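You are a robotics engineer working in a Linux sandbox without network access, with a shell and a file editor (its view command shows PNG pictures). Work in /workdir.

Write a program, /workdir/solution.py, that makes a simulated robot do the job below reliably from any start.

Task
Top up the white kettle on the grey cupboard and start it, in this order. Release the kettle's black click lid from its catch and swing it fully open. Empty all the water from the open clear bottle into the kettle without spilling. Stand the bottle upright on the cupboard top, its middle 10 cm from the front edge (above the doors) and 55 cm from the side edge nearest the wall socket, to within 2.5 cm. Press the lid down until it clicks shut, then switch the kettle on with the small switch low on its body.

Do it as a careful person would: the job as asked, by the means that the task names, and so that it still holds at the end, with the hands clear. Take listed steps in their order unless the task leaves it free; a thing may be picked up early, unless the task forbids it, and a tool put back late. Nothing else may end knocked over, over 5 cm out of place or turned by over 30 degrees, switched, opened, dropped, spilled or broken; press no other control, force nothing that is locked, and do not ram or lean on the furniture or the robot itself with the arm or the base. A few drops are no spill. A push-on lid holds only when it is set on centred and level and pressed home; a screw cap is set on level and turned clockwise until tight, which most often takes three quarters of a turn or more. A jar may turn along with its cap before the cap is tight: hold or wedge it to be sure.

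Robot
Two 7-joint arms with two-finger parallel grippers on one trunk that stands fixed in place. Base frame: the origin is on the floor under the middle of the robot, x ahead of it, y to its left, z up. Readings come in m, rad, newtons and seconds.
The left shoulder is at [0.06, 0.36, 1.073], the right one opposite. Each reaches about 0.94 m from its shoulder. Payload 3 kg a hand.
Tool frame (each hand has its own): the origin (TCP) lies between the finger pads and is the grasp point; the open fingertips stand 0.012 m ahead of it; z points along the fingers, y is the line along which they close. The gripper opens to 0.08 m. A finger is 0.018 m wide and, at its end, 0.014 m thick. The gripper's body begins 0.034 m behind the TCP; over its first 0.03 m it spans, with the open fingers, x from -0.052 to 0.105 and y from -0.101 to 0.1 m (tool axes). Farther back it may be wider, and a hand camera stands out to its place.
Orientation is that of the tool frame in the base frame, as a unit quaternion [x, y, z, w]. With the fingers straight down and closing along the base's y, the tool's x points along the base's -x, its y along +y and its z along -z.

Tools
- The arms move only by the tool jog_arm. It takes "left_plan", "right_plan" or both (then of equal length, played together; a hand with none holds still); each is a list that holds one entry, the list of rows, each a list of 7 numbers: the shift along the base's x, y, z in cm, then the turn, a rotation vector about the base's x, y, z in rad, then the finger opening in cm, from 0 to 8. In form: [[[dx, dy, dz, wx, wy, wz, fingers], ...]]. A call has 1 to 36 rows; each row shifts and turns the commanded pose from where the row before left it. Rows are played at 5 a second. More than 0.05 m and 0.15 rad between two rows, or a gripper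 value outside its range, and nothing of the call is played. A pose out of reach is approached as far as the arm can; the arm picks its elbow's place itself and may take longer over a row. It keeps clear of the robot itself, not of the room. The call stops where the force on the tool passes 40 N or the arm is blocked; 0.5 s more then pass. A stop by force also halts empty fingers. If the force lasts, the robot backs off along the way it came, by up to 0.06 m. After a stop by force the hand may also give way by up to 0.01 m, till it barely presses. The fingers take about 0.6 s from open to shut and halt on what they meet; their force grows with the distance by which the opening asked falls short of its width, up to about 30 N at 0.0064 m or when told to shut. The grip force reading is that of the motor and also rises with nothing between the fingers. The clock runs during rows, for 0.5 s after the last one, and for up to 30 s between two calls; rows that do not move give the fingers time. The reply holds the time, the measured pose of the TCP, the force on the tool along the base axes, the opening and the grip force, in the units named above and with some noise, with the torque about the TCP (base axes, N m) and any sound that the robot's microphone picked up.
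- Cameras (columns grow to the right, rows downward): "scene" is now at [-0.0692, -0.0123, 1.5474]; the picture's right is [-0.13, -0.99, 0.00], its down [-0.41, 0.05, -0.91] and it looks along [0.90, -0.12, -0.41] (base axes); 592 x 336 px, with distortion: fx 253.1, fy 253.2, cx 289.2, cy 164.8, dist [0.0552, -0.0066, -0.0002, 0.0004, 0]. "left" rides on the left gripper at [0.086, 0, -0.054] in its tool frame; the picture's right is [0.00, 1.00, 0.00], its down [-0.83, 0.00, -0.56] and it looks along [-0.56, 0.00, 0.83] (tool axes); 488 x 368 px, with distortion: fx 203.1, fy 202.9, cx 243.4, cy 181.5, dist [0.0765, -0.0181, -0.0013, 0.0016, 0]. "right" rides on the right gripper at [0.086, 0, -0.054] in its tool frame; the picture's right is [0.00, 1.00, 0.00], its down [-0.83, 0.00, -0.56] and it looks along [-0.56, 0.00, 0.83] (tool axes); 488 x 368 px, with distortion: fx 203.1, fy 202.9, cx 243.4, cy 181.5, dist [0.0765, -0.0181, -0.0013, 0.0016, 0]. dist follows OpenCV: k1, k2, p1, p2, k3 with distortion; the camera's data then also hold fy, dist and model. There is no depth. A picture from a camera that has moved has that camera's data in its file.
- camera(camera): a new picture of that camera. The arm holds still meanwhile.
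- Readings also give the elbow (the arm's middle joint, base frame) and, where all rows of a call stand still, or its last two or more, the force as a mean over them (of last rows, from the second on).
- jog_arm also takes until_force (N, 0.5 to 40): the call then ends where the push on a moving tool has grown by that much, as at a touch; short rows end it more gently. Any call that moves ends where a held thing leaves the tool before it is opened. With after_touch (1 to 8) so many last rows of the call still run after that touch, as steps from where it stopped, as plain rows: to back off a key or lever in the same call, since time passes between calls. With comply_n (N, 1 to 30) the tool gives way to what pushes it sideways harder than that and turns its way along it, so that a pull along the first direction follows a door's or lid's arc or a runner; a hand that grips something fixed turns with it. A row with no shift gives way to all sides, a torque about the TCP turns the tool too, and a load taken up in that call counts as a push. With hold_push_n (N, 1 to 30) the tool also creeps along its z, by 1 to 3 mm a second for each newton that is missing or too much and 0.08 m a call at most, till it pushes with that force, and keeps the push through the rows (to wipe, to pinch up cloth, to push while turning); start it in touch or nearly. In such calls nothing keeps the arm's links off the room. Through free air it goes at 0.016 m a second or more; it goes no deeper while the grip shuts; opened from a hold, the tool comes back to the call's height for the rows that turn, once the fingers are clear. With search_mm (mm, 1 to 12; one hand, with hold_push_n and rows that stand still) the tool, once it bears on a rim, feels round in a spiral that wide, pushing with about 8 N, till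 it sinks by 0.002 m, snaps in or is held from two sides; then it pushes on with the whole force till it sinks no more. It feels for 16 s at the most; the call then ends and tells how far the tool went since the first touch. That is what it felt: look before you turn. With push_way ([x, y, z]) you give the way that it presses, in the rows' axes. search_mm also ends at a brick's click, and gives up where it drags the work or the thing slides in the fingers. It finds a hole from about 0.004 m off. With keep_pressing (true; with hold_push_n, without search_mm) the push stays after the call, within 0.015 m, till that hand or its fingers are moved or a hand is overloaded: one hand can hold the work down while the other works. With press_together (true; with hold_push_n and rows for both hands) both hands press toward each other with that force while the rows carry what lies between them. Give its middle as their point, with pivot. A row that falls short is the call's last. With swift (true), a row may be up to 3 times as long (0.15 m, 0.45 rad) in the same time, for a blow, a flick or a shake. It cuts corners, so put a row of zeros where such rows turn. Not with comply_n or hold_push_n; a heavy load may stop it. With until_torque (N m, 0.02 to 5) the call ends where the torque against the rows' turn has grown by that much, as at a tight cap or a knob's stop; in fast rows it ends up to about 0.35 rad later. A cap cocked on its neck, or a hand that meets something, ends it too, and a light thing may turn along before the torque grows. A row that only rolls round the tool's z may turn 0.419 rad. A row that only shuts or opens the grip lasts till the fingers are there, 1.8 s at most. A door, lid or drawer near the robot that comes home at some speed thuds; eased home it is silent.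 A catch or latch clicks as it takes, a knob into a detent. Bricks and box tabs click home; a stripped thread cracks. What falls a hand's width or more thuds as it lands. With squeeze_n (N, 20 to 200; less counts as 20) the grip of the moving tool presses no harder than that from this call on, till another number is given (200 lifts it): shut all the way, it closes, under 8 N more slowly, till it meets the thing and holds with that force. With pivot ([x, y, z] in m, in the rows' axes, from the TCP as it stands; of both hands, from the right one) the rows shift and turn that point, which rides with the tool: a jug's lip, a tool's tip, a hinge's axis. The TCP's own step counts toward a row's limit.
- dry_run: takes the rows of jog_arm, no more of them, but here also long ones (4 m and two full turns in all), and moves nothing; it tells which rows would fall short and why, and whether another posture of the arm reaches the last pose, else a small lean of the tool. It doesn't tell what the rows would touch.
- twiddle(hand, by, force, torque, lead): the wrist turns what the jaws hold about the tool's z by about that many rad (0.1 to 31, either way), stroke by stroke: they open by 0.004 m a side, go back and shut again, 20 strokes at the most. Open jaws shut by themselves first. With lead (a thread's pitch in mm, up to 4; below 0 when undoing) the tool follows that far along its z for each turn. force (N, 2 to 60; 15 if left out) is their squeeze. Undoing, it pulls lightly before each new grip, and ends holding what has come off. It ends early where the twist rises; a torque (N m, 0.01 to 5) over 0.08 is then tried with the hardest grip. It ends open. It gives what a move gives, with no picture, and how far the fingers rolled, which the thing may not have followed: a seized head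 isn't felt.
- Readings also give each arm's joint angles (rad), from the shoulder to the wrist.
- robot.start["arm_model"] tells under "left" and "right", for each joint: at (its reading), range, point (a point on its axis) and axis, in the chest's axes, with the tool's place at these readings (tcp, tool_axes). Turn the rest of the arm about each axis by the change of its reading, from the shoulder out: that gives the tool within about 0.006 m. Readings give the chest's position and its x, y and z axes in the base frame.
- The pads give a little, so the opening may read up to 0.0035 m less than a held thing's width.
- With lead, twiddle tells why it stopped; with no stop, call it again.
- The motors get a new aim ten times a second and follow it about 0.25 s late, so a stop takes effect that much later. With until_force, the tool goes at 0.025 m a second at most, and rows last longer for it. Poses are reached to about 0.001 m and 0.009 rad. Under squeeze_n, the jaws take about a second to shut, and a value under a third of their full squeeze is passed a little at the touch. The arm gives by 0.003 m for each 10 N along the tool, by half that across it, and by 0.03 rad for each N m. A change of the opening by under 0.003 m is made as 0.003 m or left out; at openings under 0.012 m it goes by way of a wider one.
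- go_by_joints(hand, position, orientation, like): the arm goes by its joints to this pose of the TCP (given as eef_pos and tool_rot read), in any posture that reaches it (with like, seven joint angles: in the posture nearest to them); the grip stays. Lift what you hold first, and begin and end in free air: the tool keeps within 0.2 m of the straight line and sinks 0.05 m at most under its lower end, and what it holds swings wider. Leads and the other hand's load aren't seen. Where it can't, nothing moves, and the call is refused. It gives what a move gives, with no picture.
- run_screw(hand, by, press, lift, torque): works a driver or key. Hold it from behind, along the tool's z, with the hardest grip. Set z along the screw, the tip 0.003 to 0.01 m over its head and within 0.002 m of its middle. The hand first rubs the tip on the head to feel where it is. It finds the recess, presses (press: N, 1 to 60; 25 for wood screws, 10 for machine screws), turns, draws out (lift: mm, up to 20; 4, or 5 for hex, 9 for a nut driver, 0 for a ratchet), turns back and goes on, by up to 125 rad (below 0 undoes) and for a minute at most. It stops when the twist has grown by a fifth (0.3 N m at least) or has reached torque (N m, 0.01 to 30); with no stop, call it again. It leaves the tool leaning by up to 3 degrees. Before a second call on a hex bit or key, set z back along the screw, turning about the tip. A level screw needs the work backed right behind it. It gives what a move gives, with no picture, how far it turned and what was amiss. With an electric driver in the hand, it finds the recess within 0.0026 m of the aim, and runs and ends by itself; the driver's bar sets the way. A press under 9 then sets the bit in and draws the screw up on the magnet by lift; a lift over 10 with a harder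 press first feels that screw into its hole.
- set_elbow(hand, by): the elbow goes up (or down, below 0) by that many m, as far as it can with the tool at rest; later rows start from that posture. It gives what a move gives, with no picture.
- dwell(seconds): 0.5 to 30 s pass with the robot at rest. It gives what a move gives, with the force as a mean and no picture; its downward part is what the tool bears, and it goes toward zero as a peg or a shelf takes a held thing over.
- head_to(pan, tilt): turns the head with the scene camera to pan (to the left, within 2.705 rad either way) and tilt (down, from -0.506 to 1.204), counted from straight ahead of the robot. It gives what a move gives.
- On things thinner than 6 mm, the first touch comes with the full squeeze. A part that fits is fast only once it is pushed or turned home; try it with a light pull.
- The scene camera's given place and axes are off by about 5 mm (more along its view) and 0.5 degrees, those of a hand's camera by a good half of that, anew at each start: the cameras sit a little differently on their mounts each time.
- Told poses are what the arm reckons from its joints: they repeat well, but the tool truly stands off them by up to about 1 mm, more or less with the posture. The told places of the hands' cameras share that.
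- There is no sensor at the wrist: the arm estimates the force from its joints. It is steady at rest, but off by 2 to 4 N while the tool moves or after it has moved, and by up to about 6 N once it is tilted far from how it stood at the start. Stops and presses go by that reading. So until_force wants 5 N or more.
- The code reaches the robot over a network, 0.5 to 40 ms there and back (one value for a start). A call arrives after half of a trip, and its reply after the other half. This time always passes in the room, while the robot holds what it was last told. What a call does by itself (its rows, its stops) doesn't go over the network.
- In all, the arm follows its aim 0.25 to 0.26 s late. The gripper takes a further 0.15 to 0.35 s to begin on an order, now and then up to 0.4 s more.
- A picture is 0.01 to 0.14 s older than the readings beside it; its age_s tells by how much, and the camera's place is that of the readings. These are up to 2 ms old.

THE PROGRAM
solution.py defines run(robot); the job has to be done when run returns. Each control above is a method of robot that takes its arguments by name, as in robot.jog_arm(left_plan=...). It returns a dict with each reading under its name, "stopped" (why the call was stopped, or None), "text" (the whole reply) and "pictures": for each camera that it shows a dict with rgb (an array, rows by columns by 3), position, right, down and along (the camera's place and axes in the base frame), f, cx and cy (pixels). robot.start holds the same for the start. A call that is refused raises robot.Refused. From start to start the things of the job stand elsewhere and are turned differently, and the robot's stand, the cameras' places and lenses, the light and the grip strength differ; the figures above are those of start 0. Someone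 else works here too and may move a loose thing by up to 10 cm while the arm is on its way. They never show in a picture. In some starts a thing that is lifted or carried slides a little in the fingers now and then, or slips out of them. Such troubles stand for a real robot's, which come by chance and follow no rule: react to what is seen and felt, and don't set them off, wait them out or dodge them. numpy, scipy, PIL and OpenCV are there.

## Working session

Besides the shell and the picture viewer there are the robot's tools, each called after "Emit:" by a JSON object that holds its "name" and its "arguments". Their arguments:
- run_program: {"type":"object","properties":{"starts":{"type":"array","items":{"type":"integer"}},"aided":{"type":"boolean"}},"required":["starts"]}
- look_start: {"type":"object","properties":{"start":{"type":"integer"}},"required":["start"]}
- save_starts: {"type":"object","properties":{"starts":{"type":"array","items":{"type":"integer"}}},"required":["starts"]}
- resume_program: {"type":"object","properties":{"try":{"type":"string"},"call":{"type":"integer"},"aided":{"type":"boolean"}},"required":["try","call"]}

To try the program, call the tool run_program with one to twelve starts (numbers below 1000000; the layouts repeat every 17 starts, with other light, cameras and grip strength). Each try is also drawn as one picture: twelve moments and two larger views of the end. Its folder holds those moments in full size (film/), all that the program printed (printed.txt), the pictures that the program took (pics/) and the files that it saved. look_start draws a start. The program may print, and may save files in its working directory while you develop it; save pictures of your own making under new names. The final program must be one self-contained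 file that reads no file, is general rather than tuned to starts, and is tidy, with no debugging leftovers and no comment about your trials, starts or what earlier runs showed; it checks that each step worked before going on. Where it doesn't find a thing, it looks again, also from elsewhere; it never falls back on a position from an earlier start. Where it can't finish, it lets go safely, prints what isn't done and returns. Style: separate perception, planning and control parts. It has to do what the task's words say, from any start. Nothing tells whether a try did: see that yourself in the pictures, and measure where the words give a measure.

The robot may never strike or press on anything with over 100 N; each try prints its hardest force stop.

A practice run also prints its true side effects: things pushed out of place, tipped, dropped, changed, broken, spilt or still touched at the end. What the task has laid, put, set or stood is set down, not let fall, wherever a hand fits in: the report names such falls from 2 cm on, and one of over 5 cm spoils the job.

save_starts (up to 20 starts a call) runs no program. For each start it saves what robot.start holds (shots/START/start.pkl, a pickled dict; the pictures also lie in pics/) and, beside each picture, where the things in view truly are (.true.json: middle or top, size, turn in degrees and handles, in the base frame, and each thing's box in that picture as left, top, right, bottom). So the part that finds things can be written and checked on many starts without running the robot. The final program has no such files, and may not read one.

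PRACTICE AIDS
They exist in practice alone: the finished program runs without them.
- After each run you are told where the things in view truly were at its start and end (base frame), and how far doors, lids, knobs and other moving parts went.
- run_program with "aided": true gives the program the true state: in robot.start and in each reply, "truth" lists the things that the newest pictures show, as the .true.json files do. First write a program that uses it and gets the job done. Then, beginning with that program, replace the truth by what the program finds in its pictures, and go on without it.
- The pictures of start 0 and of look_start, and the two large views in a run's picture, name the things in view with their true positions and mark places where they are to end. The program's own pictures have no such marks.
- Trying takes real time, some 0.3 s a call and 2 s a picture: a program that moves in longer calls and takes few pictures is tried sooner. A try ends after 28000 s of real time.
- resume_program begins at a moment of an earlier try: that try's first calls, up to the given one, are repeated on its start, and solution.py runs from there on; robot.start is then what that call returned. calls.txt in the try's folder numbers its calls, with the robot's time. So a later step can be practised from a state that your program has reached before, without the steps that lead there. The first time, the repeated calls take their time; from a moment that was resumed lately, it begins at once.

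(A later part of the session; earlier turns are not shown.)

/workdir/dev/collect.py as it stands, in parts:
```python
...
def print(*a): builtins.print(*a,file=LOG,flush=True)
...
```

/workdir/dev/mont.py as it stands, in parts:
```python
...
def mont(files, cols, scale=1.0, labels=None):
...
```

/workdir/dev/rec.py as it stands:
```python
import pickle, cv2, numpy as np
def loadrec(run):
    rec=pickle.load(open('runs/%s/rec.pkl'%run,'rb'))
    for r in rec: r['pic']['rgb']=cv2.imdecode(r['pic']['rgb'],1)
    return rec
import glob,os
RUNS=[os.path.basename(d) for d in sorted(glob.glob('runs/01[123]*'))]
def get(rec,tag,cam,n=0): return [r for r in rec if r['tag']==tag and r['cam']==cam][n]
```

```bash
cd /workdir && ls runs/012_start23 runs/013_start26; cat runs/013_start26/log.txt | cut -c1-200
```

```text
runs/012_start23:
calls.txt
film
film.png
pics
printed.txt
rec.pkl
solution.py

runs/013_start26:
calls.txt
film
film.png
log.txt
pics
printed.txt
rec.pkl
solution.py
   LOOK head lid -0.0 K [0.86, -0.183, 0.974] -90.0 B [0.765, 0.141, 0.966] 0 inhand [-0.375  0.014  0.452]
 t 3.8 r [0.7388, -0.1677, 1.2006] e 0.7 0.003 F [0.3, 0.2, 0.6] w 0.0799 0.1 q [0.3, 0.3, -0.0, 1.5, -0.1, 1.0, 0.2]  
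   LOOK over lid -0.0 K [0.86, -0.183, 0.974] -90.0 B [0.765, 0.141, 0.966] 0 inhand [-0.375  0.014  0.452]
 t 5.4 r [0.8257, -0.125, 1.1479] e 0.8 0.007 F [-0.4, 0.7, 1.1] w 0.0799 0.1 q [0.5, 0.5, -0.2, 1.3, -0.4, 0.8, 0.9]  
   LOOK pre lid -0.0 K [0.86, -0.183, 0.974] -90.0 B [0.765, 0.141, 0.966] 0 inhand [-0.375  0.014  0.452]
 t 6.6 r [0.8605, -0.1376, 1.0996] e 0.8 0.004 F [0.9, -1.0, 0.4] w 0.05 0.1 q [0.5, 0.7, -0.2, 1.2, -0.4, 0.8, 0.9]  
   LOOK at lid -0.0 K [0.86, -0.183, 0.974] -90.0 B [0.765, 0.141, 0.966] 0 inhand [-0.375  0.014  0.452]
fingers t 8.9 r [0.8604, -0.1391, 1.0994] e 1.3 0.004 F [-2.7, -3.4, 0.3] w 0.023 21.1 q [0.5, 0.7, -0.2, 1.2, -0.4, 0.8, 0.9]  
swing t 13.5 r [0.8595, -0.2246, 1.1529] e 0.6 0.015 F [0.1, 0.3, 4.4] w 0.023 21.1 q [-0.5, 0.6, 0.8, 1.5, 1.0, 0.5, 0.1]  
   LOOK swung lid 79.4 K [0.86, -0.183, 0.974] -90.0 B [0.765, 0.141, 0.966] 0 inhand [-0.375  0.014  0.452]
stop t 15.3 r [0.8596, -0.2318, 1.1523] e 1.4 0.008 F [2.1, 1.0, 6.3] w 0.023 21.2 q [-0.5, 0.7, 0.8, 1.5, 1.1, 0.6, 0.0]  
fingers t 17.3 r [0.8594, -0.2302, 1.1519] e 2.6 0.016 F [1.8, -0.2, 1.2] w 0.05 0.0 q [-0.5, 0.7, 0.8, 1.5, 1.1, 0.6, 0.0]  
 t 18.4 r [0.8245, -0.2796, 1.1645] e 2.0 0.006 F [1.9, -0.4, 1.5] w 0.05 0.0 q [-0.7, 0.5, 0.9, 1.6, 1.2, 0.6, -0.1]  
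   LOOK opened lid 82.0 K [0.86, -0.183, 0.974] -90.0 B [0.765, 0.141, 0.966] 0 inhand [-0.375  0.014  0.452]
 t 22.2 r [0.7108, -0.1981, 1.2199] e 2.2 0.008 F [0.9, -0.3, 0.9] w 0.0799 0.0 q [-0.5, 0.1, 0.8, 1.8, 0.1, 0.7, -0.2]  
   LOOK watch lid 82.0 K [0.86, -0.183, 0.974] -90.0 B [0.765, 0.141, 0.966] 0 inhand [-0.375  0.014  0.452]
joints t 25.8 l [0.6155, 0.1102, 1.2198] e 0.5 0.005 F [0.7, -0.7, 0.4] w 0.0799 0.0 q [0.4, -0.2, 0.2, 2.2, -2.0, 0.9, -0.9]  
   LOOK b0 lid 82.0 K [0.86, -0.183, 0.974] -90.0 B [0.765, 0.141, 0.966] 0 inhand [-0.254  0.001  0.152]
 t 27.4 l [0.6047, 0.1073, 1.0396] e 1.0 0.008 F [2.1, -1.3, 1.2] w 0.0799 0.1 q [0.4, 0.1, 0.2, 2.4, -2.2, 1.2, -0.5]  
   LOOK b1 lid 82.0 K [0.86, -0.183, 0.974] -90.0 B [0.765, 0.141, 0.966] 0 inhand [-0.074 -0.002  0.164]
 t 28.4 l [0.6639, 0.1199, 0.9948] e 0.4 0.003 F [1.5, 0.2, 1.0] w 0.0799 0.0 q [0.4, 0.3, 0.2, 2.2, -2.3, 1.2, -0.5]  
   LOOK b2 lid 82.0 K [0.86, -0.183, 0.974] -90.0 B [0.765, 0.141, 0.966] 0 inhand [-0.029 -0.     0.103]
 t 29.6 l [0.7126, 0.1294, 0.9804] e 1.0 0.003 F [0.1, -1.2, -0.3] w 0.0799 0.0 q [0.4, 0.4, 0.1, 2.1, -2.4, 1.1, -0.5]  
   LOOK b3 lid 82.0 K [0.86, -0.183, 0.974] -90.0 B [0.765, 0.141, 0.966] 0 inhand [-0.014 -0.001  0.054]
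 t 31.0 l [0.7616, 0.1393, 0.9405] e 1.3 0.005 F [1.4, -1.1, 0.0] w 0.0799 0.2 q [0.3, 0.6, 0.1, 1.9, -2.4, 1.1, -0.4]  
   LOOK b4 lid 82.0 K [0.86, -0.183, 0.974] -90.0 B [0.765, 0.141, 0.966] 0 inhand [ 0.025 -0.001  0.004]
rest t 32.1 l [0.7615, 0.1396, 0.94] e 1.0 0.006 F [1.6, -1.0, -0.3] w 0.0799 0.0 q [0.3, 0.6, 0.1, 1.9, -2.4, 1.1, -0.4]  
fingers t 33.7 l [0.7615, 0.1397, 0.9401] e 0.9 0.006 F [1.7, 0.0, -0.7] w 0.0586 34.7 q [0.3, 0.6, 0.1, 1.9, -2.4, 1.1, -0.4]  
   LOOK gripped lid 82.0 K [0.86, -0.183, 0.974] -90.0 B [0.765, 0.14, 0.966] 0 inhand [0.026 0.    0.004]
 t 35.9 l [0.7621, 0.1401, 0.9722] e 2.2 0.001 F [1.0, -0.5, 2.4] w 0.0586 34.3 q [0.3, 0.6, 0.1, 1.9, -2.4, 1.1, -0.5]  
rest t 36.9 l [0.7621, 0.1401, 0.9722] e 2.2 0.004 F [1.1, -0.5, 2.4] w 0.0586 33.7 q [0.3, 0.6, 0.1, 1.9, -2.4, 1.1, -0.5]  
   LOOK lifted lid 82.0 K [0.86, -0.183, 0.974] -90.0 B [0.763, 0.14, 0.966] 0 inhand [-0.006  0.     0.001]
   LOOK lifted lid 82.0 K [0.86, -0.183, 0.974] -90.0 B [0.763, 0.14, 0.966] 0 inhand [-0.006  0.     0.001]
SLIPPED
 t 38.0 l [0.7621, 0.1401, 0.9722] e 32.2 0.003 F [1.5, -0.3, 0.7] w 0.0586 33.9 q [0.3, 0.6, 0.1, 1.9, -2.4, 1.1, -0.5] stopped in row 3 (left hand): the force on the tool changed by as much as was a
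 t 40.3 l [0.7622, 0.1401, 0.9723] e 0.1 0.003 F [1.5, -1.5, 0.0] w 0.0618 1.0 q [0.3, 0.6, 0.1, 1.9, -2.4, 1.1, -0.5]  
 t 41.3 l [0.7622, 0.1401, 0.9722] e 0.1 0.003 F [1.6, -1.5, -0.3] w 0.0648 0.0 q [0.3, 0.6, 0.1, 1.9, -2.4, 1.1, -0.5]  
 t 42.7 l [0.7622, 0.1401, 0.9723] e 0.1 0.003 F [1.6, -1.5, -0.3] w 0.0678 0.1 q [0.3, 0.6, 0.1, 1.9, -2.4, 1.1, -0.5]  
fingers t 43.7 l [0.7622, 0.14, 0.9723] e 0.2 0.002 F [1.6, -1.6, -0.4] w 0.0797 0.0 q [0.3, 0.6, 0.1, 1.9, -2.4, 1.1, -0.5]  
 t 45.2 l [0.6639, 0.1204, 0.9724] e 0.6 0.002 F [2.0, -0.9, 0.7] w 0.0797 0.1 q [0.4, 0.4, 0.1, 2.2, -2.3, 1.2, -0.4]  
   LOOK again lid 82.0 K [0.86, -0.183, 0.974] -90.0 B [0.763, 0.14, 0.966] 0 inhand [-0.007  0.001  0.101]
 t 46.4 l [0.603, 0.1072, 1.0391] e 1.0 0.002 F [0.7, 0.6, 0.1] w 0.0797 0.0 q [0.5, 0.1, 0.2, 2.4, -2.2, 1.2, -0.5]  
   LOOK b1 lid 82.0 K [0.86, -0.183, 0.974] -90.0 B [0.763, 0.14, 0.966] 0 inhand [-0.073  0.     0.163]
 t 47.6 l [0.6619, 0.1196, 0.9945] e 0.6 0.002 F [2.0, 0.5, 0.2] w 0.0797 0.1 q [0.4, 0.3, 0.1, 2.2, -2.3, 1.2, -0.5]  
   LOOK b2 lid 82.0 K [0.86, -0.183, 0.974] -90.0 B [0.763, 0.14, 0.966] 0 inhand [-0.029  0.     0.103]
 t 48.8 l [0.711, 0.1289, 0.9796] e 0.6 0.002 F [0.4, -0.2, 0.4] w 0.0797 0.1 q [0.4, 0.4, 0.1, 2.1, -2.4, 1.1, -0.5]  
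   LOOK b3 lid 82.0 K [0.86, -0.183, 0.974] -90.0 B [0.763, 0.14, 0.966] 0 inhand [-0.014 -0.     0.053]
 t 50.2 l [0.7592, 0.1395, 0.94] e 0.9 0.001 F [1.9, 0.7, 1.1] w 0.0797 0.1 q [0.4, 0.6, 0.1, 1.9, -2.4, 1.1, -0.4]  
   LOOK b4 lid 82.0 K [0.86, -0.183, 0.974] -90.0 B [0.763, 0.14, 0.966] 0 inhand [0.026 0.    0.004]
rest t 51.2 l [0.759, 0.1392, 0.9399] e 1.1 0.002 F [2.2, 0.7, 0.8] w 0.0797 0.0 q [0.4, 0.6, 0.1, 1.9, -2.4, 1.1, -0.4]  
fingers t 53.0 l [0.7589, 0.139, 0.9399] e 1.2 0.005 F [2.3, 0.6, 0.7] w 0.0583 34.9 q [0.4, 0.6, 0.1, 1.9, -2.4, 1.1, -0.4]  
   LOOK gripped lid 82.0 K [0.86, -0.183, 0.974] -90.0 B [0.763, 0.14, 0.966] 0 inhand [ 0.026 -0.     0.004]
 t 54.2 l [0.759, 0.1394, 0.9697] e 1.1 0.002 F [2.8, -0.3, -3.7] w 0.0583 35.3 q [0.4, 0.6, 0.1, 1.9, -2.4, 1.1, -0.5]  
rest t 55.2 l [0.759, 0.139, 0.9697] e 1.2 0.002 F [2.6, -0.3, -3.8] w 0.0583 34.8 q [0.4, 0.6, 0.1, 1.9, -2.4, 1.1, -0.5]  
   LOOK lifted lid 82.0 K [0.86, -0.183, 0.974] -90.0 B [0.763, 0.14, 0.996] 0 inhand [ 0.026 -0.     0.004]
   LOOK lifted lid 82.0 K [0.86, -0.183, 0.974] -90.0 B [0.763, 0.14, 0.996] 0 inhand [ 0.026 -0.     0.004]
 t 57.9 l [0.8036, 0.0429, 1.132] e 0.8 0.007 F [2.3, 0.8, -3.2] w 0.0583 34.9 q [0.4, 0.5, 0.1, 1.6, -2.2, 0.8, -0.8]  
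   LOOK ready lid 82.0 K [0.86, -0.183, 0.974] -90.0 B [0.808, 0.043, 1.159] 0 inhand [0.027 0.    0.004]
   LOOK ready lid 82.0 K [0.86, -0.183, 0.974] -90.0 B [0.808, 0.043, 1.159] 0 inhand [0.027 0.    0.004]
 t 61.1 l [0.8434, -0.0566, 1.1613] e 1.1 0.004 F [1.8, -0.8, -4.3] w 0.0586 34.8 q [0.5, 0.8, 0.1, 1.1, -2.0, 0.8, -1.6]  
   LOOK p25 lid 82.0 K [0.86, -0.183, 0.974] -90.0 B [0.849, -0.067, 1.186] 25 inhand [ 0.027 -0.     0.004]
 t 66.5 l [0.8373, -0.0085, 1.1596] e 0.7 0.002 F [0.8, -1.2, -5.0] w 0.0586 35.0 q [0.5, 0.7, 0.1, 1.3, -2.0, 0.8, -2.0]  
   LOOK p55 lid 82.0 K [0.86, -0.183, 0.974] -90.0 B [0.844, -0.03, 1.175] 55 inhand [0.027 0.    0.004]
 t 70.3 l [0.8349, 0.0013, 1.1009] e 1.4 0.004 F [2.0, -0.8, -3.5] w 0.0586 34.9 q [0.5, 0.7, 0.0, 1.3, -2.1, 0.8, -2.0]  
   LOOK p65 lid 82.0 K [0.86, -0.183, 0.974] -90.0 B [0.842, -0.022, 1.112] 65 inhand [0.027 0.    0.004]
 t 74.1 l [0.8345, 0.0067, 1.0934] e 1.1 0.002 F [1.3, -0.4, -4.0] w 0.0586 35.2 q [0.5, 0.7, 0.0, 1.4, -2.1, 0.8, -2.2]  
   LOOK p75 lid 82.0 K [0.86, -0.183, 0.974] -90.0 B [0.842, -0.018, 1.1] 75 inhand [0.026 0.    0.004]
 t 77.9 l [0.8344, 0.0073, 1.1058] e 1.4 0.004 F [0.9, -0.2, -3.1] w 0.0586 34.4 q [0.5, 0.7, -0.0, 1.4, -2.1, 0.8, -2.3]  
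   LOOK p85 lid 81.9 K [0.86, -0.183, 0.974] -90.0 B [0.842, -0.018, 1.108] 85 inhand [0.026 0.    0.004]
 t 81.7 l [0.8344, 0.0027, 1.1186] e 1.8 0.004 F [1.6, -1.7, -2.2] w 0.0583 35.1 q [0.5, 0.7, -0.0, 1.3, -2.1, 0.8, -2.6]  
   LOOK p95 lid 81.9 K [0.86, -0.183, 0.974] -90.0 B [0.842, -0.023, 1.117] 95 inhand [ 0.027 -0.001  0.004]
 t 85.5 l [0.8366, -0.0062, 1.1401] e 1.0 0.003 F [2.4, -0.7, -1.3] w 0.0581 33.9 q [0.6, 0.7, -0.0, 1.3, -2.0, 0.7, -2.8]  
   LOOK p105 lid 81.8 K [0.86, -0.183, 0.974] -90.0 B [0.844, -0.031, 1.133] 105 inhand [0.027 0.    0.004]
 t 89.3 l [0.8381, -0.0188, 1.161] e 1.3 0.003 F [2.2, -1.0, 0.3] w 0.0581 34.0 q [0.6, 0.7, -0.1, 1.2, -2.0, 0.7, -3.0]  
   LOOK p115 lid 81.8 K [0.86, -0.183, 0.974] -90.0 B [0.845, -0.042, 1.15] 115 inhand [ 0.026 -0.     0.004]
 t 93.1 l [0.8397, -0.0322, 1.18] e 1.5 0.008 F [2.4, -1.5, -0.4] w 0.0581 33.6 q [0.6, 0.7, -0.1, 1.2, -1.9, 0.7, -3.3]  
   LOOK p125 lid 81.8 K [0.86, -0.183, 0.974] -90.0 B [0.847, -0.053, 1.165] 125 inhand [ 0.026 -0.     0.004]
rest t 95.7 l [0.8398, -0.0321, 1.18] e 1.5 0.008 F [2.4, -1.4, -0.5] w 0.0581 34.5 q [0.6, 0.7, -0.1, 1.2, -1.9, 0.7, -3.3]  
   LOOK empty lid 81.8 K [0.86, -0.183, 0.974] -90.0 B [0.847, -0.053, 1.165] 125 inhand [ 0.026 -0.     0.004]
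 t 102.3 l [0.8025, 0.0441, 1.1311] e 2.2 0.011 F [2.2, -1.6, -1.3] w 0.0581 33.5 q [0.4, 0.5, 0.1, 1.6, -2.2, 0.8, -0.8]  
   LOOK back lid 81.8 K [0.86, -0.183, 0.974] -90.0 B [0.806, 0.045, 1.158] 0 inhand [ 0.027 -0.001  0.004]
 t 104.9 l [0.7612, 0.1999, 0.9648] e 1.2 0.012 F [0.5, -0.8, 0.9] w 0.0581 33.3 q [0.3, 0.5, 0.0, 2.0, -2.4, 1.1, -0.4]  
   LOOK over_goal lid 81.8 K [0.86, -0.183, 0.974] -90.0 B [0.765, 0.201, 0.991] 1 inhand [ 0.026 -0.     0.004]
   LOOK over_goal lid 81.8 K [0.86, -0.183, 0.974] -90.0 B [0.765, 0.201, 0.991] 1 inhand [ 0.026 -0.     0.004]
   LOOK over_goal lid 81.8 K [0.86, -0.183, 0.974] -90.0 B [0.765, 0.201, 0.991] 1 inhand [ 0.026 -0.     0.004]
 t 107.8 l [0.762, 0.2001, 0.9399] e 14.9 0.012 F [2.5, -0.2, 1.6] w 0.0581 33.5 q [0.3, 0.6, 0.0, 2.0, -2.4, 1.1, -0.4] stopped in row 11 (left hand): the force on the tool changed by as much as was 
 t 109.2 l [0.761, 0.2, 0.9402] e 1.0 0.009 F [3.0, -0.6, 2.4] w 0.0621 0.0 q [0.3, 0.6, 0.0, 2.0, -2.4, 1.1, -0.4]  
 t 110.2 l [0.761, 0.2, 0.9402] e 1.0 0.009 F [3.0, -0.6, 2.5] w 0.0651 0.0 q [0.3, 0.6, 0.0, 2.0, -2.4, 1.1, -0.4]  
 t 111.1 l [0.761, 0.2, 0.9402] e 1.0 0.009 F [3.0, -0.6, 2.5] w 0.068 0.1 q [0.3, 0.6, 0.0, 2.0, -2.4, 1.1, -0.4]  
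fingers t 112.3 l [0.761, 0.2, 0.9402] e 1.0 0.009 F [3.0, -0.6, 2.4] w 0.0799 0.1 q [0.3, 0.6, 0.0, 2.0, -2.4, 1.1, -0.4]  
   LOOK released lid 81.8 K [0.86, -0.183, 0.974] -90.0 B [0.765, 0.201, 0.966] 0 inhand [0.026 0.    0.004]
 t 114.1 l [0.6553, 0.1705, 0.9695] e 1.0 0.009 F [2.2, -1.0, 0.4] w 0.0799 0.0 q [0.4, 0.3, 0.1, 2.3, -2.3, 1.2, -0.4]  
   LOOK placed lid 81.8 K [0.86, -0.183, 0.974] -90.0 B [0.765, 0.201, 0.966] 0 inhand [-0.004  0.     0.114]
GOAL ERR [0.    0.001]
 t 115.9 l [0.6273, 0.1918, 1.1694] e 0.6 0.008 F [1.0, -0.4, 0.0] w 0.0799 0.1 q [0.4, -0.2, 0.1, 2.4, -2.2, 0.9, -0.7]  
 t 119.6 r [0.8239, -0.2734, 1.1704] e 2.5 0.012 F [-0.7, -0.1, 1.1] w 0.0799 0.1 q [-0.6, 0.5, 0.8, 1.6, 1.1, 0.6, 0.0]  
   LOOK pre2 lid 81.8 K [0.86, -0.183, 0.974] -90.0 B [0.765, 0.201, 0.966] 0 inhand [-0.203  0.029  0.136]
 t 120.8 r [0.8595, -0.2272, 1.1516] e 1.3 0.010 F [-0.4, 0.4, 1.9] w 0.0521 0.2 q [-0.5, 0.6, 0.8, 1.5, 1.0, 0.5, 0.1]  
fingers t 123.2 r [0.8598, -0.2281, 1.1525] e 1.1 0.008 F [-0.2, 0.2, 3.7] w 0.023 20.9 q [-0.5, 0.6, 0.8, 1.5, 1.0, 0.5, 0.1]  
swing t 127.3 r [0.8604, -0.1428, 1.1079] e 2.4 0.026 F [1.9, -0.3, 2.3] w 0.023 21.3 q [0.4, 0.7, -0.1, 1.2, -0.3, 0.8, 0.9]  
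press t 129.6 r [0.8601, -0.1407, 1.1012] e 13.5 0.009 F [1.9, 2.2, 1.8] w 0.0227 20.8 q [0.4, 0.7, -0.1, 1.2, -0.3, 0.7, 0.9] stopped in row 9 (right hand): the force on the tool changed by as much a
fingers t 131.2 r [0.8601, -0.1406, 1.1011] e 0.1 0.005 F [-1.1, -0.2, -0.1] w 0.0497 0.0 q [0.4, 0.7, -0.1, 1.2, -0.3, 0.7, 0.9]  
 t 132.3 r [0.826, -0.1366, 1.1487] e 3.2 0.013 F [0.5, 0.0, 0.2] w 0.0497 0.0 q [0.4, 0.5, -0.1, 1.3, -0.3, 0.8, 0.9]  
   LOOK shut lid -0.0 K [0.86, -0.183, 0.974] -90.0 B [0.765, 0.201, 0.966] 0 inhand [-0.203  0.029  0.136]
 t 135.4 r [0.7235, -0.2309, 0.9765] e 2.3 0.012 F [0.3, -1.1, 0.9] w 0.0 0.0 q [0.0, 0.3, 0.2, 2.1, 0.4, 0.3, -0.7]  
   LOOK switch lid -0.0 K [0.86, -0.183, 0.974] -90.0 B [0.765, 0.201, 0.966] 0 inhand [-0.203  0.029  0.136]
 t 136.8 r [0.7581, -0.2114, 0.929] e 2.3 0.013 F [-0.4, -1.2, 2.4] w 0.0 0.0 q [0.1, 0.5, 0.2, 1.9, 0.3, 0.2, -0.6]  
switch t 140.2 r [0.7575, -0.2112, 0.9046] e 2.5 0.012 F [0.2, -1.2, 2.6] w 0.0 0.1 q [0.1, 0.6, 0.2, 1.9, 0.3, 0.2, -0.6] stopped in row 13 (right hand): the force on the tool changed by as much as w
 t 141.9 r [0.7225, -0.2293, 0.9769] e 0.4 0.003 F [-0.6, -0.6, 1.2] w 0.0 0.0 q [0.0, 0.3, 0.2, 2.1, 0.4, 0.3, -0.7]  
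   LOOK on lid -0.0 K [0.86, -0.183, 0.974] -90.0 B [0.765, 0.201, 0.966] 0 inhand [-0.203  0.029  0.136]
 t 143.5 r [0.6529, -0.2685, 1.1164] e 0.7 0.003 F [0.5, 0.9, 0.7] w 0.0 0.1 q [-0.1, -0.1, 0.2, 2.2, 0.4, 0.6, -0.7]  
```

```bash
cd /workdir && python -c "
import sys; sys.path.insert(0,'dev')
from rec import *; from mont import mont
rec=loadrec('013_start26')
tags=[('start','left'),('start','right'),('head','scene'),('watch','right'),('b0','left'),('b1','left'),('b2','left'),('b3','left'),('b4','left'),('lifted','left'),('lifted','right'),('ready','right')]
cv2.imwrite('/tmp/a.png',mont([get(rec,*t)['pic']['rgb'][:,:,::-1] for t in tags],4,0.85,[' '.join(t) for t in tags]))
"
```

```text
(no output)
```

View /tmp/a.png

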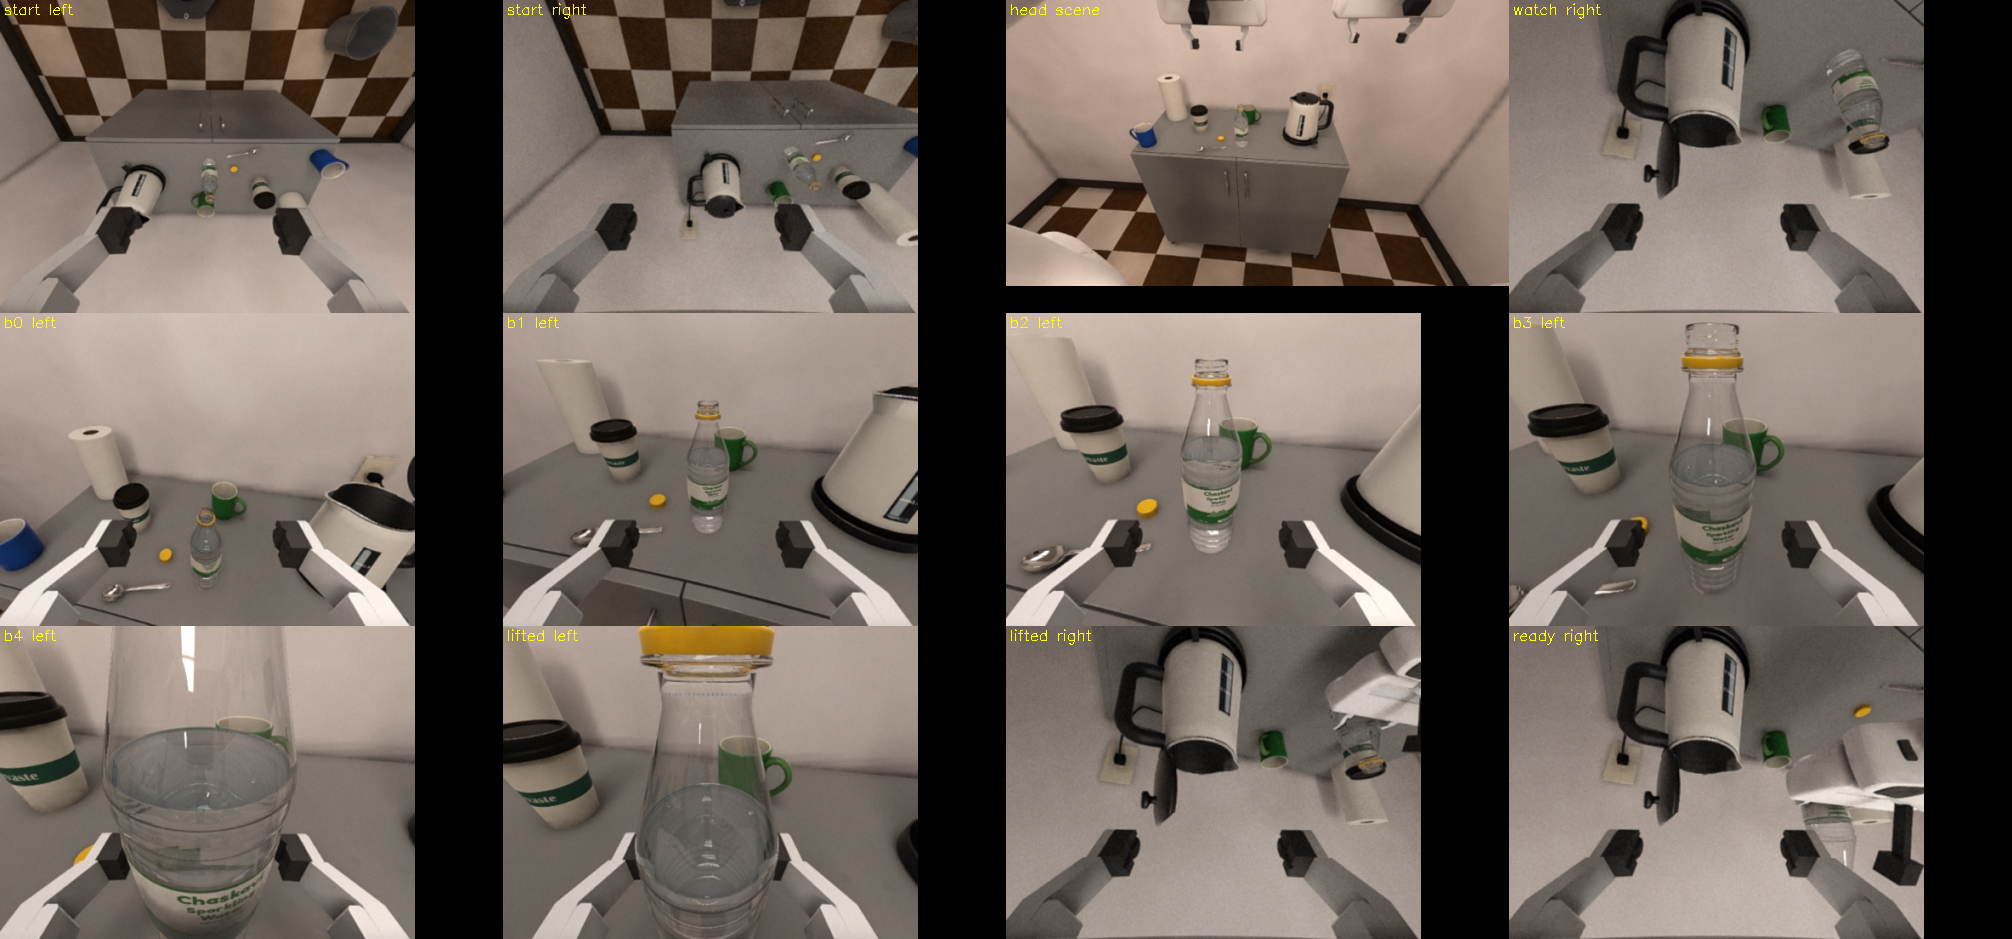

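```bash
cd /workdir && python -c "
import sys; sys.path.insert(0,'dev')
from rec import *; from mont import mont
for run in RUNS:
    rec=loadrec(run); T0=rec[0]['truth']; out=[]
    for r in rec:
        for n,t in r['truth'].items():
            if n in T0 and n!='water bottle' and 'centre' in t and 'lid' not in n and np.linalg.norm(np.array(t['centre'])-T0[n]['centre'])>0.004: out.append((n,r['tag']))
    print(run,out[:2], len(T0))
print(list(T0))
rec=loadrec('012_start24')
tags=[(t,'right') for t in ('p25','p55','p65','p75','p95','p125','back','over_goal')]+[('over_goal','left'),('released','left'),('placed','left'),('empty','left')]
cv2.imwrite('/tmp/a.png',mont([get(rec,*t)['pic']['rgb'][:,:,::-1] for t in tags],4,0.95,[' '.join(t) for t in tags]))
"
```

```text
011_start1 [('kettle switch', 'shut'), ('kettle switch', 'switch')] 5
012_start19 [('kettle switch', 'on')] 5
012_start20 [('kettle switch', 'on')] 5
012_start21 [('kettle switch', 'on')] 5
012_start22 [('kettle switch', 'shut'), ('kettle switch', 'switch')] 5
012_start23 [('kettle switch', 'on')] 5
012_start24 [('kettle switch', 'on')] 5
013_start25 [('kettle switch', 'on')] 5
013_start26 [('kettle switch', 'on')] 5
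013_start27 [('kettle switch', 'on')] 5
013_start28 [('kettle switch', 'on')] 5
013_start29 [('kettle switch', 'on')] 5
013_start30 [('kettle switch', 'on')] 5
013_start31 [('kettle switch', 'on')] 5
013_start32 [('kettle switch', 'on')] 5
013_start33 [('kettle switch', 'on')] 5
['kettle lid', 'water bottle', 'kettle', 'drinks cupboard top', 'kettle switch']
```

View /tmp/a.png

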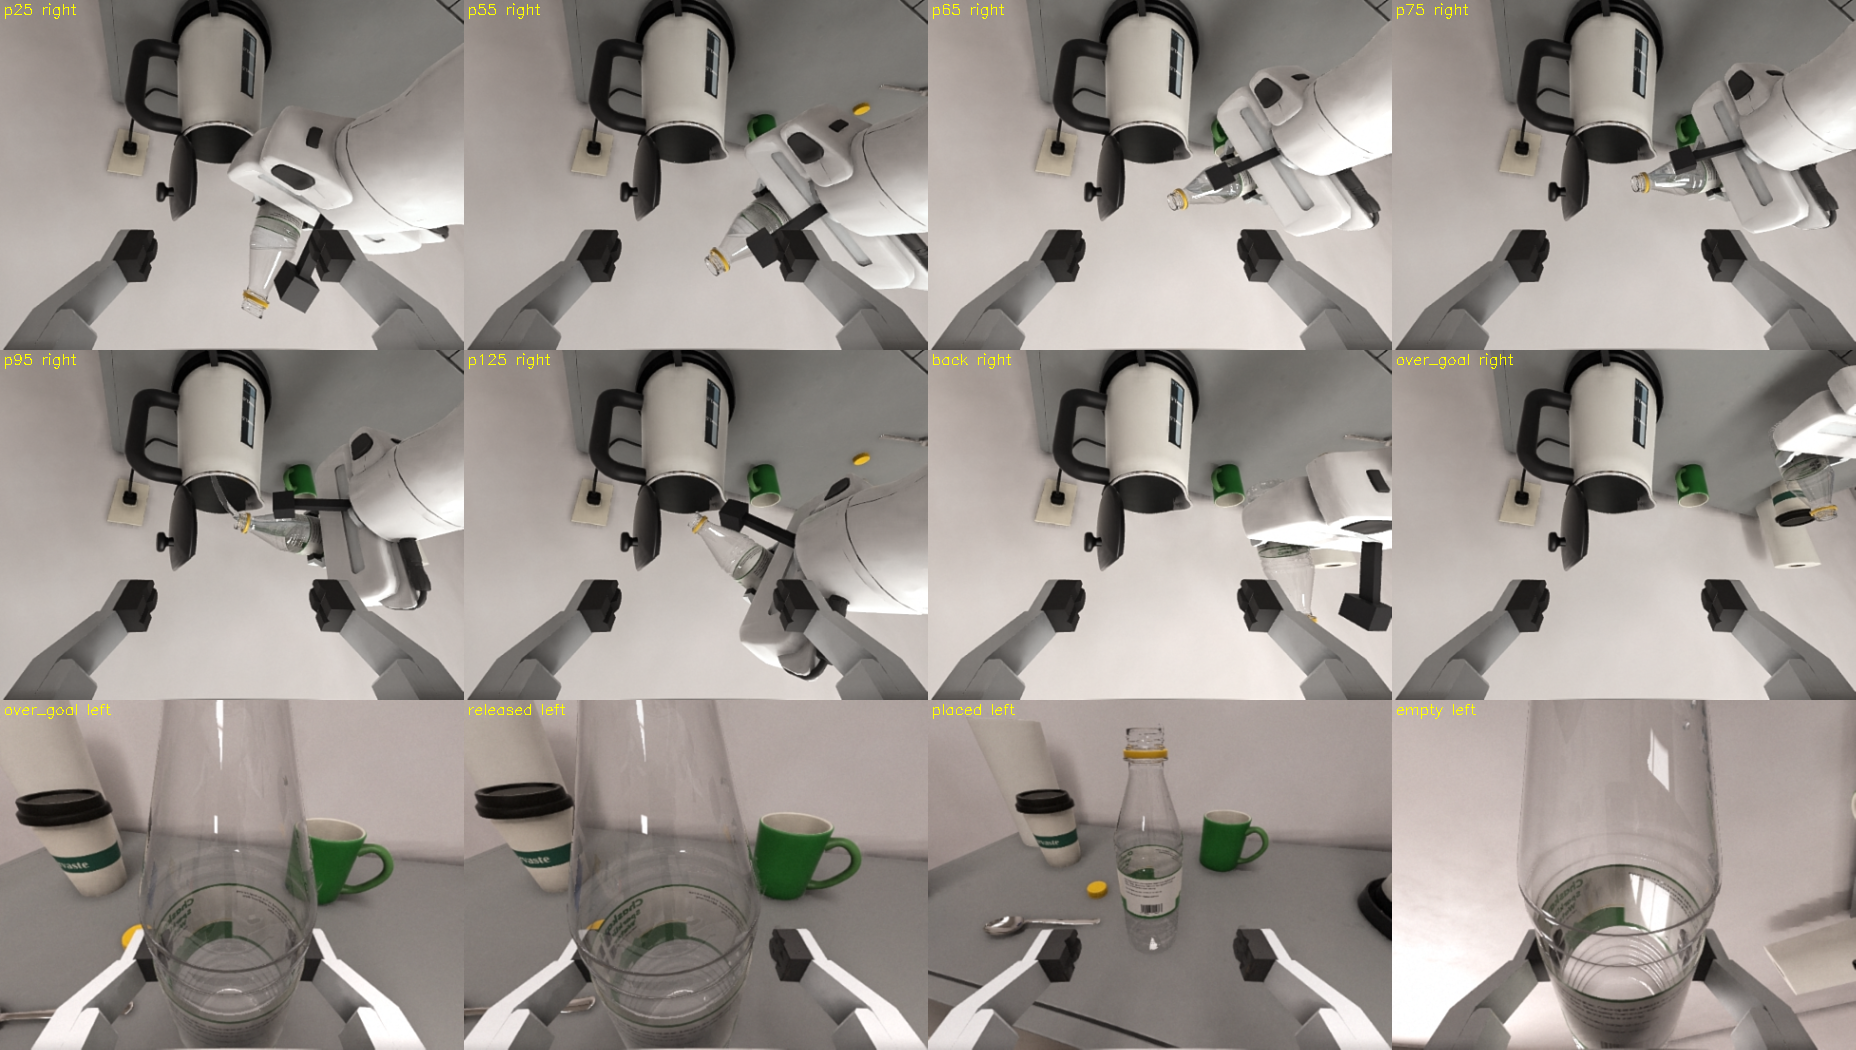

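```bash
cd /workdir && python -c "
import sys; sys.path.insert(0,'dev')
from rec import *
for run in ('011_start1','012_start22','012_start23'):
    rec=loadrec(run); last=None
    for r in rec:
        t=r['truth'].get('kettle switch'); s=str({k:v for k,v in t.items() if k not in ('box','name')})
        if s!=last: print(run,r['tag'],r['cam'],s[:260])
        last=s
"; grep -n "GOAL\|released\|over_goal\|^ t.* l .*w 0.06" runs/012_start24/printed.txt | cut -c1-200
```

```text
011_start1 start scene {'centre': [0.763, -0.207, 0.898], 'handles': [[0.759, -0.21, 0.902]], 'moves': 'turns', 'axis': [0.5, -0.87, 0.0], 'pivot': [0.797, -0.188, 0.898], 'now': 0.0, 'shut_open': [0.0, 14.0]}
011_start1 swung right {'centre': [0.764, -0.208, 0.898], 'handles': [[0.759, -0.21, 0.902]], 'moves': 'turns', 'axis': [0.5, -0.87, 0.0], 'pivot': [0.797, -0.188, 0.898], 'now': 0.0, 'shut_open': [0.0, 14.0]}
011_start1 opened right {'centre': [0.764, -0.209, 0.898], 'handles': [[0.76, -0.212, 0.902]], 'moves': 'turns', 'axis': [0.51, -0.86, 0.0], 'pivot': [0.798, -0.19, 0.898], 'now': 0.0, 'shut_open': [0.0, 14.0]}
011_start1 shut right {'centre': [0.765, -0.213, 0.898], 'handles': [[0.76, -0.215, 0.902]], 'moves': 'turns', 'axis': [0.52, -0.85, 0.0], 'pivot': [0.798, -0.192, 0.898], 'now': 0.0, 'shut_open': [0.0, 14.0]}
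011_start1 on right {'centre': [0.766, -0.212, 0.888], 'handles': [[0.761, -0.215, 0.891]], 'moves': 'turns', 'axis': [0.52, -0.85, 0.0], 'pivot': [0.798, -0.192, 0.898], 'now': 14.0, 'shut_open': [0.0, 14.0]}
012_start22 start scene {'centre': [0.713, -0.107, 0.898], 'handles': [[0.709, -0.11, 0.902]], 'moves': 'turns', 'axis': [0.5, -0.87, 0.0], 'pivot': [0.747, -0.088, 0.898], 'now': 0.0, 'shut_open': [0.0, 14.0]}
012_start22 opened right {'centre': [0.714, -0.108, 0.898], 'handles': [[0.709, -0.11, 0.902]], 'moves': 'turns', 'axis': [0.5, -0.87, 0.0], 'pivot': [0.747, -0.088, 0.898], 'now': 0.0, 'shut_open': [0.0, 14.0]}
012_start22 shut right {'centre': [0.715, -0.111, 0.898], 'handles': [[0.711, -0.113, 0.902]], 'moves': 'turns', 'axis': [0.52, -0.86, 0.0], 'pivot': [0.748, -0.091, 0.898], 'now': 0.0, 'shut_open': [0.0, 14.0]}
012_start22 on right {'centre': [0.716, -0.11, 0.888], 'handles': [[0.711, -0.113, 0.891]], 'moves': 'turns', 'axis': [0.52, -0.86, 0.0], 'pivot': [0.748, -0.091, 0.898], 'now': 14.0, 'shut_open': [0.0, 14.0]}
012_start23 start scene {'centre': [0.713, -0.157, 0.898], 'handles': [[0.709, -0.16, 0.902]], 'moves': 'turns', 'axis': [0.5, -0.87, 0.0], 'pivot': [0.747, -0.138, 0.898], 'now': 0.0, 'shut_open': [0.0, 14.0]}
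012_start23 swung right {'centre': [0.714, -0.158, 0.898], 'handles': [[0.709, -0.16, 0.902]], 'moves': 'turns', 'axis': [0.5, -0.87, 0.0], 'pivot': [0.748, -0.138, 0.898], 'now': 0.0, 'shut_open': [0.0, 14.0]}
012_start23 opened right {'centre': [0.714, -0.157, 0.898], 'handles': [[0.709, -0.159, 0.902]], 'moves': 'turns', 'axis': [0.49, -0.87, 0.0], 'pivot': [0.748, -0.138, 0.898], 'now': 0.0, 'shut_open': [0.0, 14.0]}
012_start23 shut right {'centre': [0.714, -0.159, 0.898], 'handles': [[0.71, -0.161, 0.902]], 'moves': 'turns', 'axis': [0.5, -0.86, 0.0], 'pivot': [0.748, -0.139, 0.898], 'now': 0.0, 'shut_open': [0.0, 14.0]}
012_start23 on right {'centre': [0.715, -0.158, 0.888], 'handles': [[0.71, -0.161, 0.891]], 'moves': 'turns', 'axis': [0.5, -0.86, 0.0], 'pivot': [0.748, -0.139, 0.898], 'now': 14.0, 'shut_open': [0.0, 14.0]}
60:   LOOK over_goal lid 81.8 K [0.811, -0.183, 0.974] -91.0 B [0.715, 0.2, 0.974] 0 inhand [0.01  0.    0.003]
61:   LOOK over_goal lid 81.8 K [0.811, -0.183, 0.974] -91.0 B [0.715, 0.2, 0.974] 0 inhand [0.01  0.    0.003]
62:   LOOK over_goal lid 81.8 K [0.811, -0.183, 0.974] -91.0 B [0.715, 0.2, 0.974] 0 inhand [0.01  0.    0.003]
64: t 88.1 l [0.7121, 0.1998, 0.9565] e 0.1 0.003 F [1.8, -0.7, 0.7] w 0.0625 5.7 q [0.3, 0.4, 0.1, 2.2, -2.4, 1.2, -0.4]  
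65: t 89.5 l [0.712, 0.1999, 0.9566] e 0.1 0.003 F [1.8, -0.6, 1.2] w 0.0655 0.5 q [0.3, 0.4, 0.1, 2.2, -2.4, 1.2, -0.4]  
66: t 90.5 l [0.712, 0.1999, 0.9565] e 0.1 0.002 F [1.9, -0.7, 0.8] w 0.0684 0.1 q [0.3, 0.4, 0.1, 2.2, -2.4, 1.2, -0.4]  
68:   LOOK released lid 81.8 K [0.811, -0.183, 0.974] -91.0 B [0.712, 0.208, 0.967] 0 inhand [ 0.01  -0.008  0.002]
71:GOAL ERR [-0.003  0.008]
```

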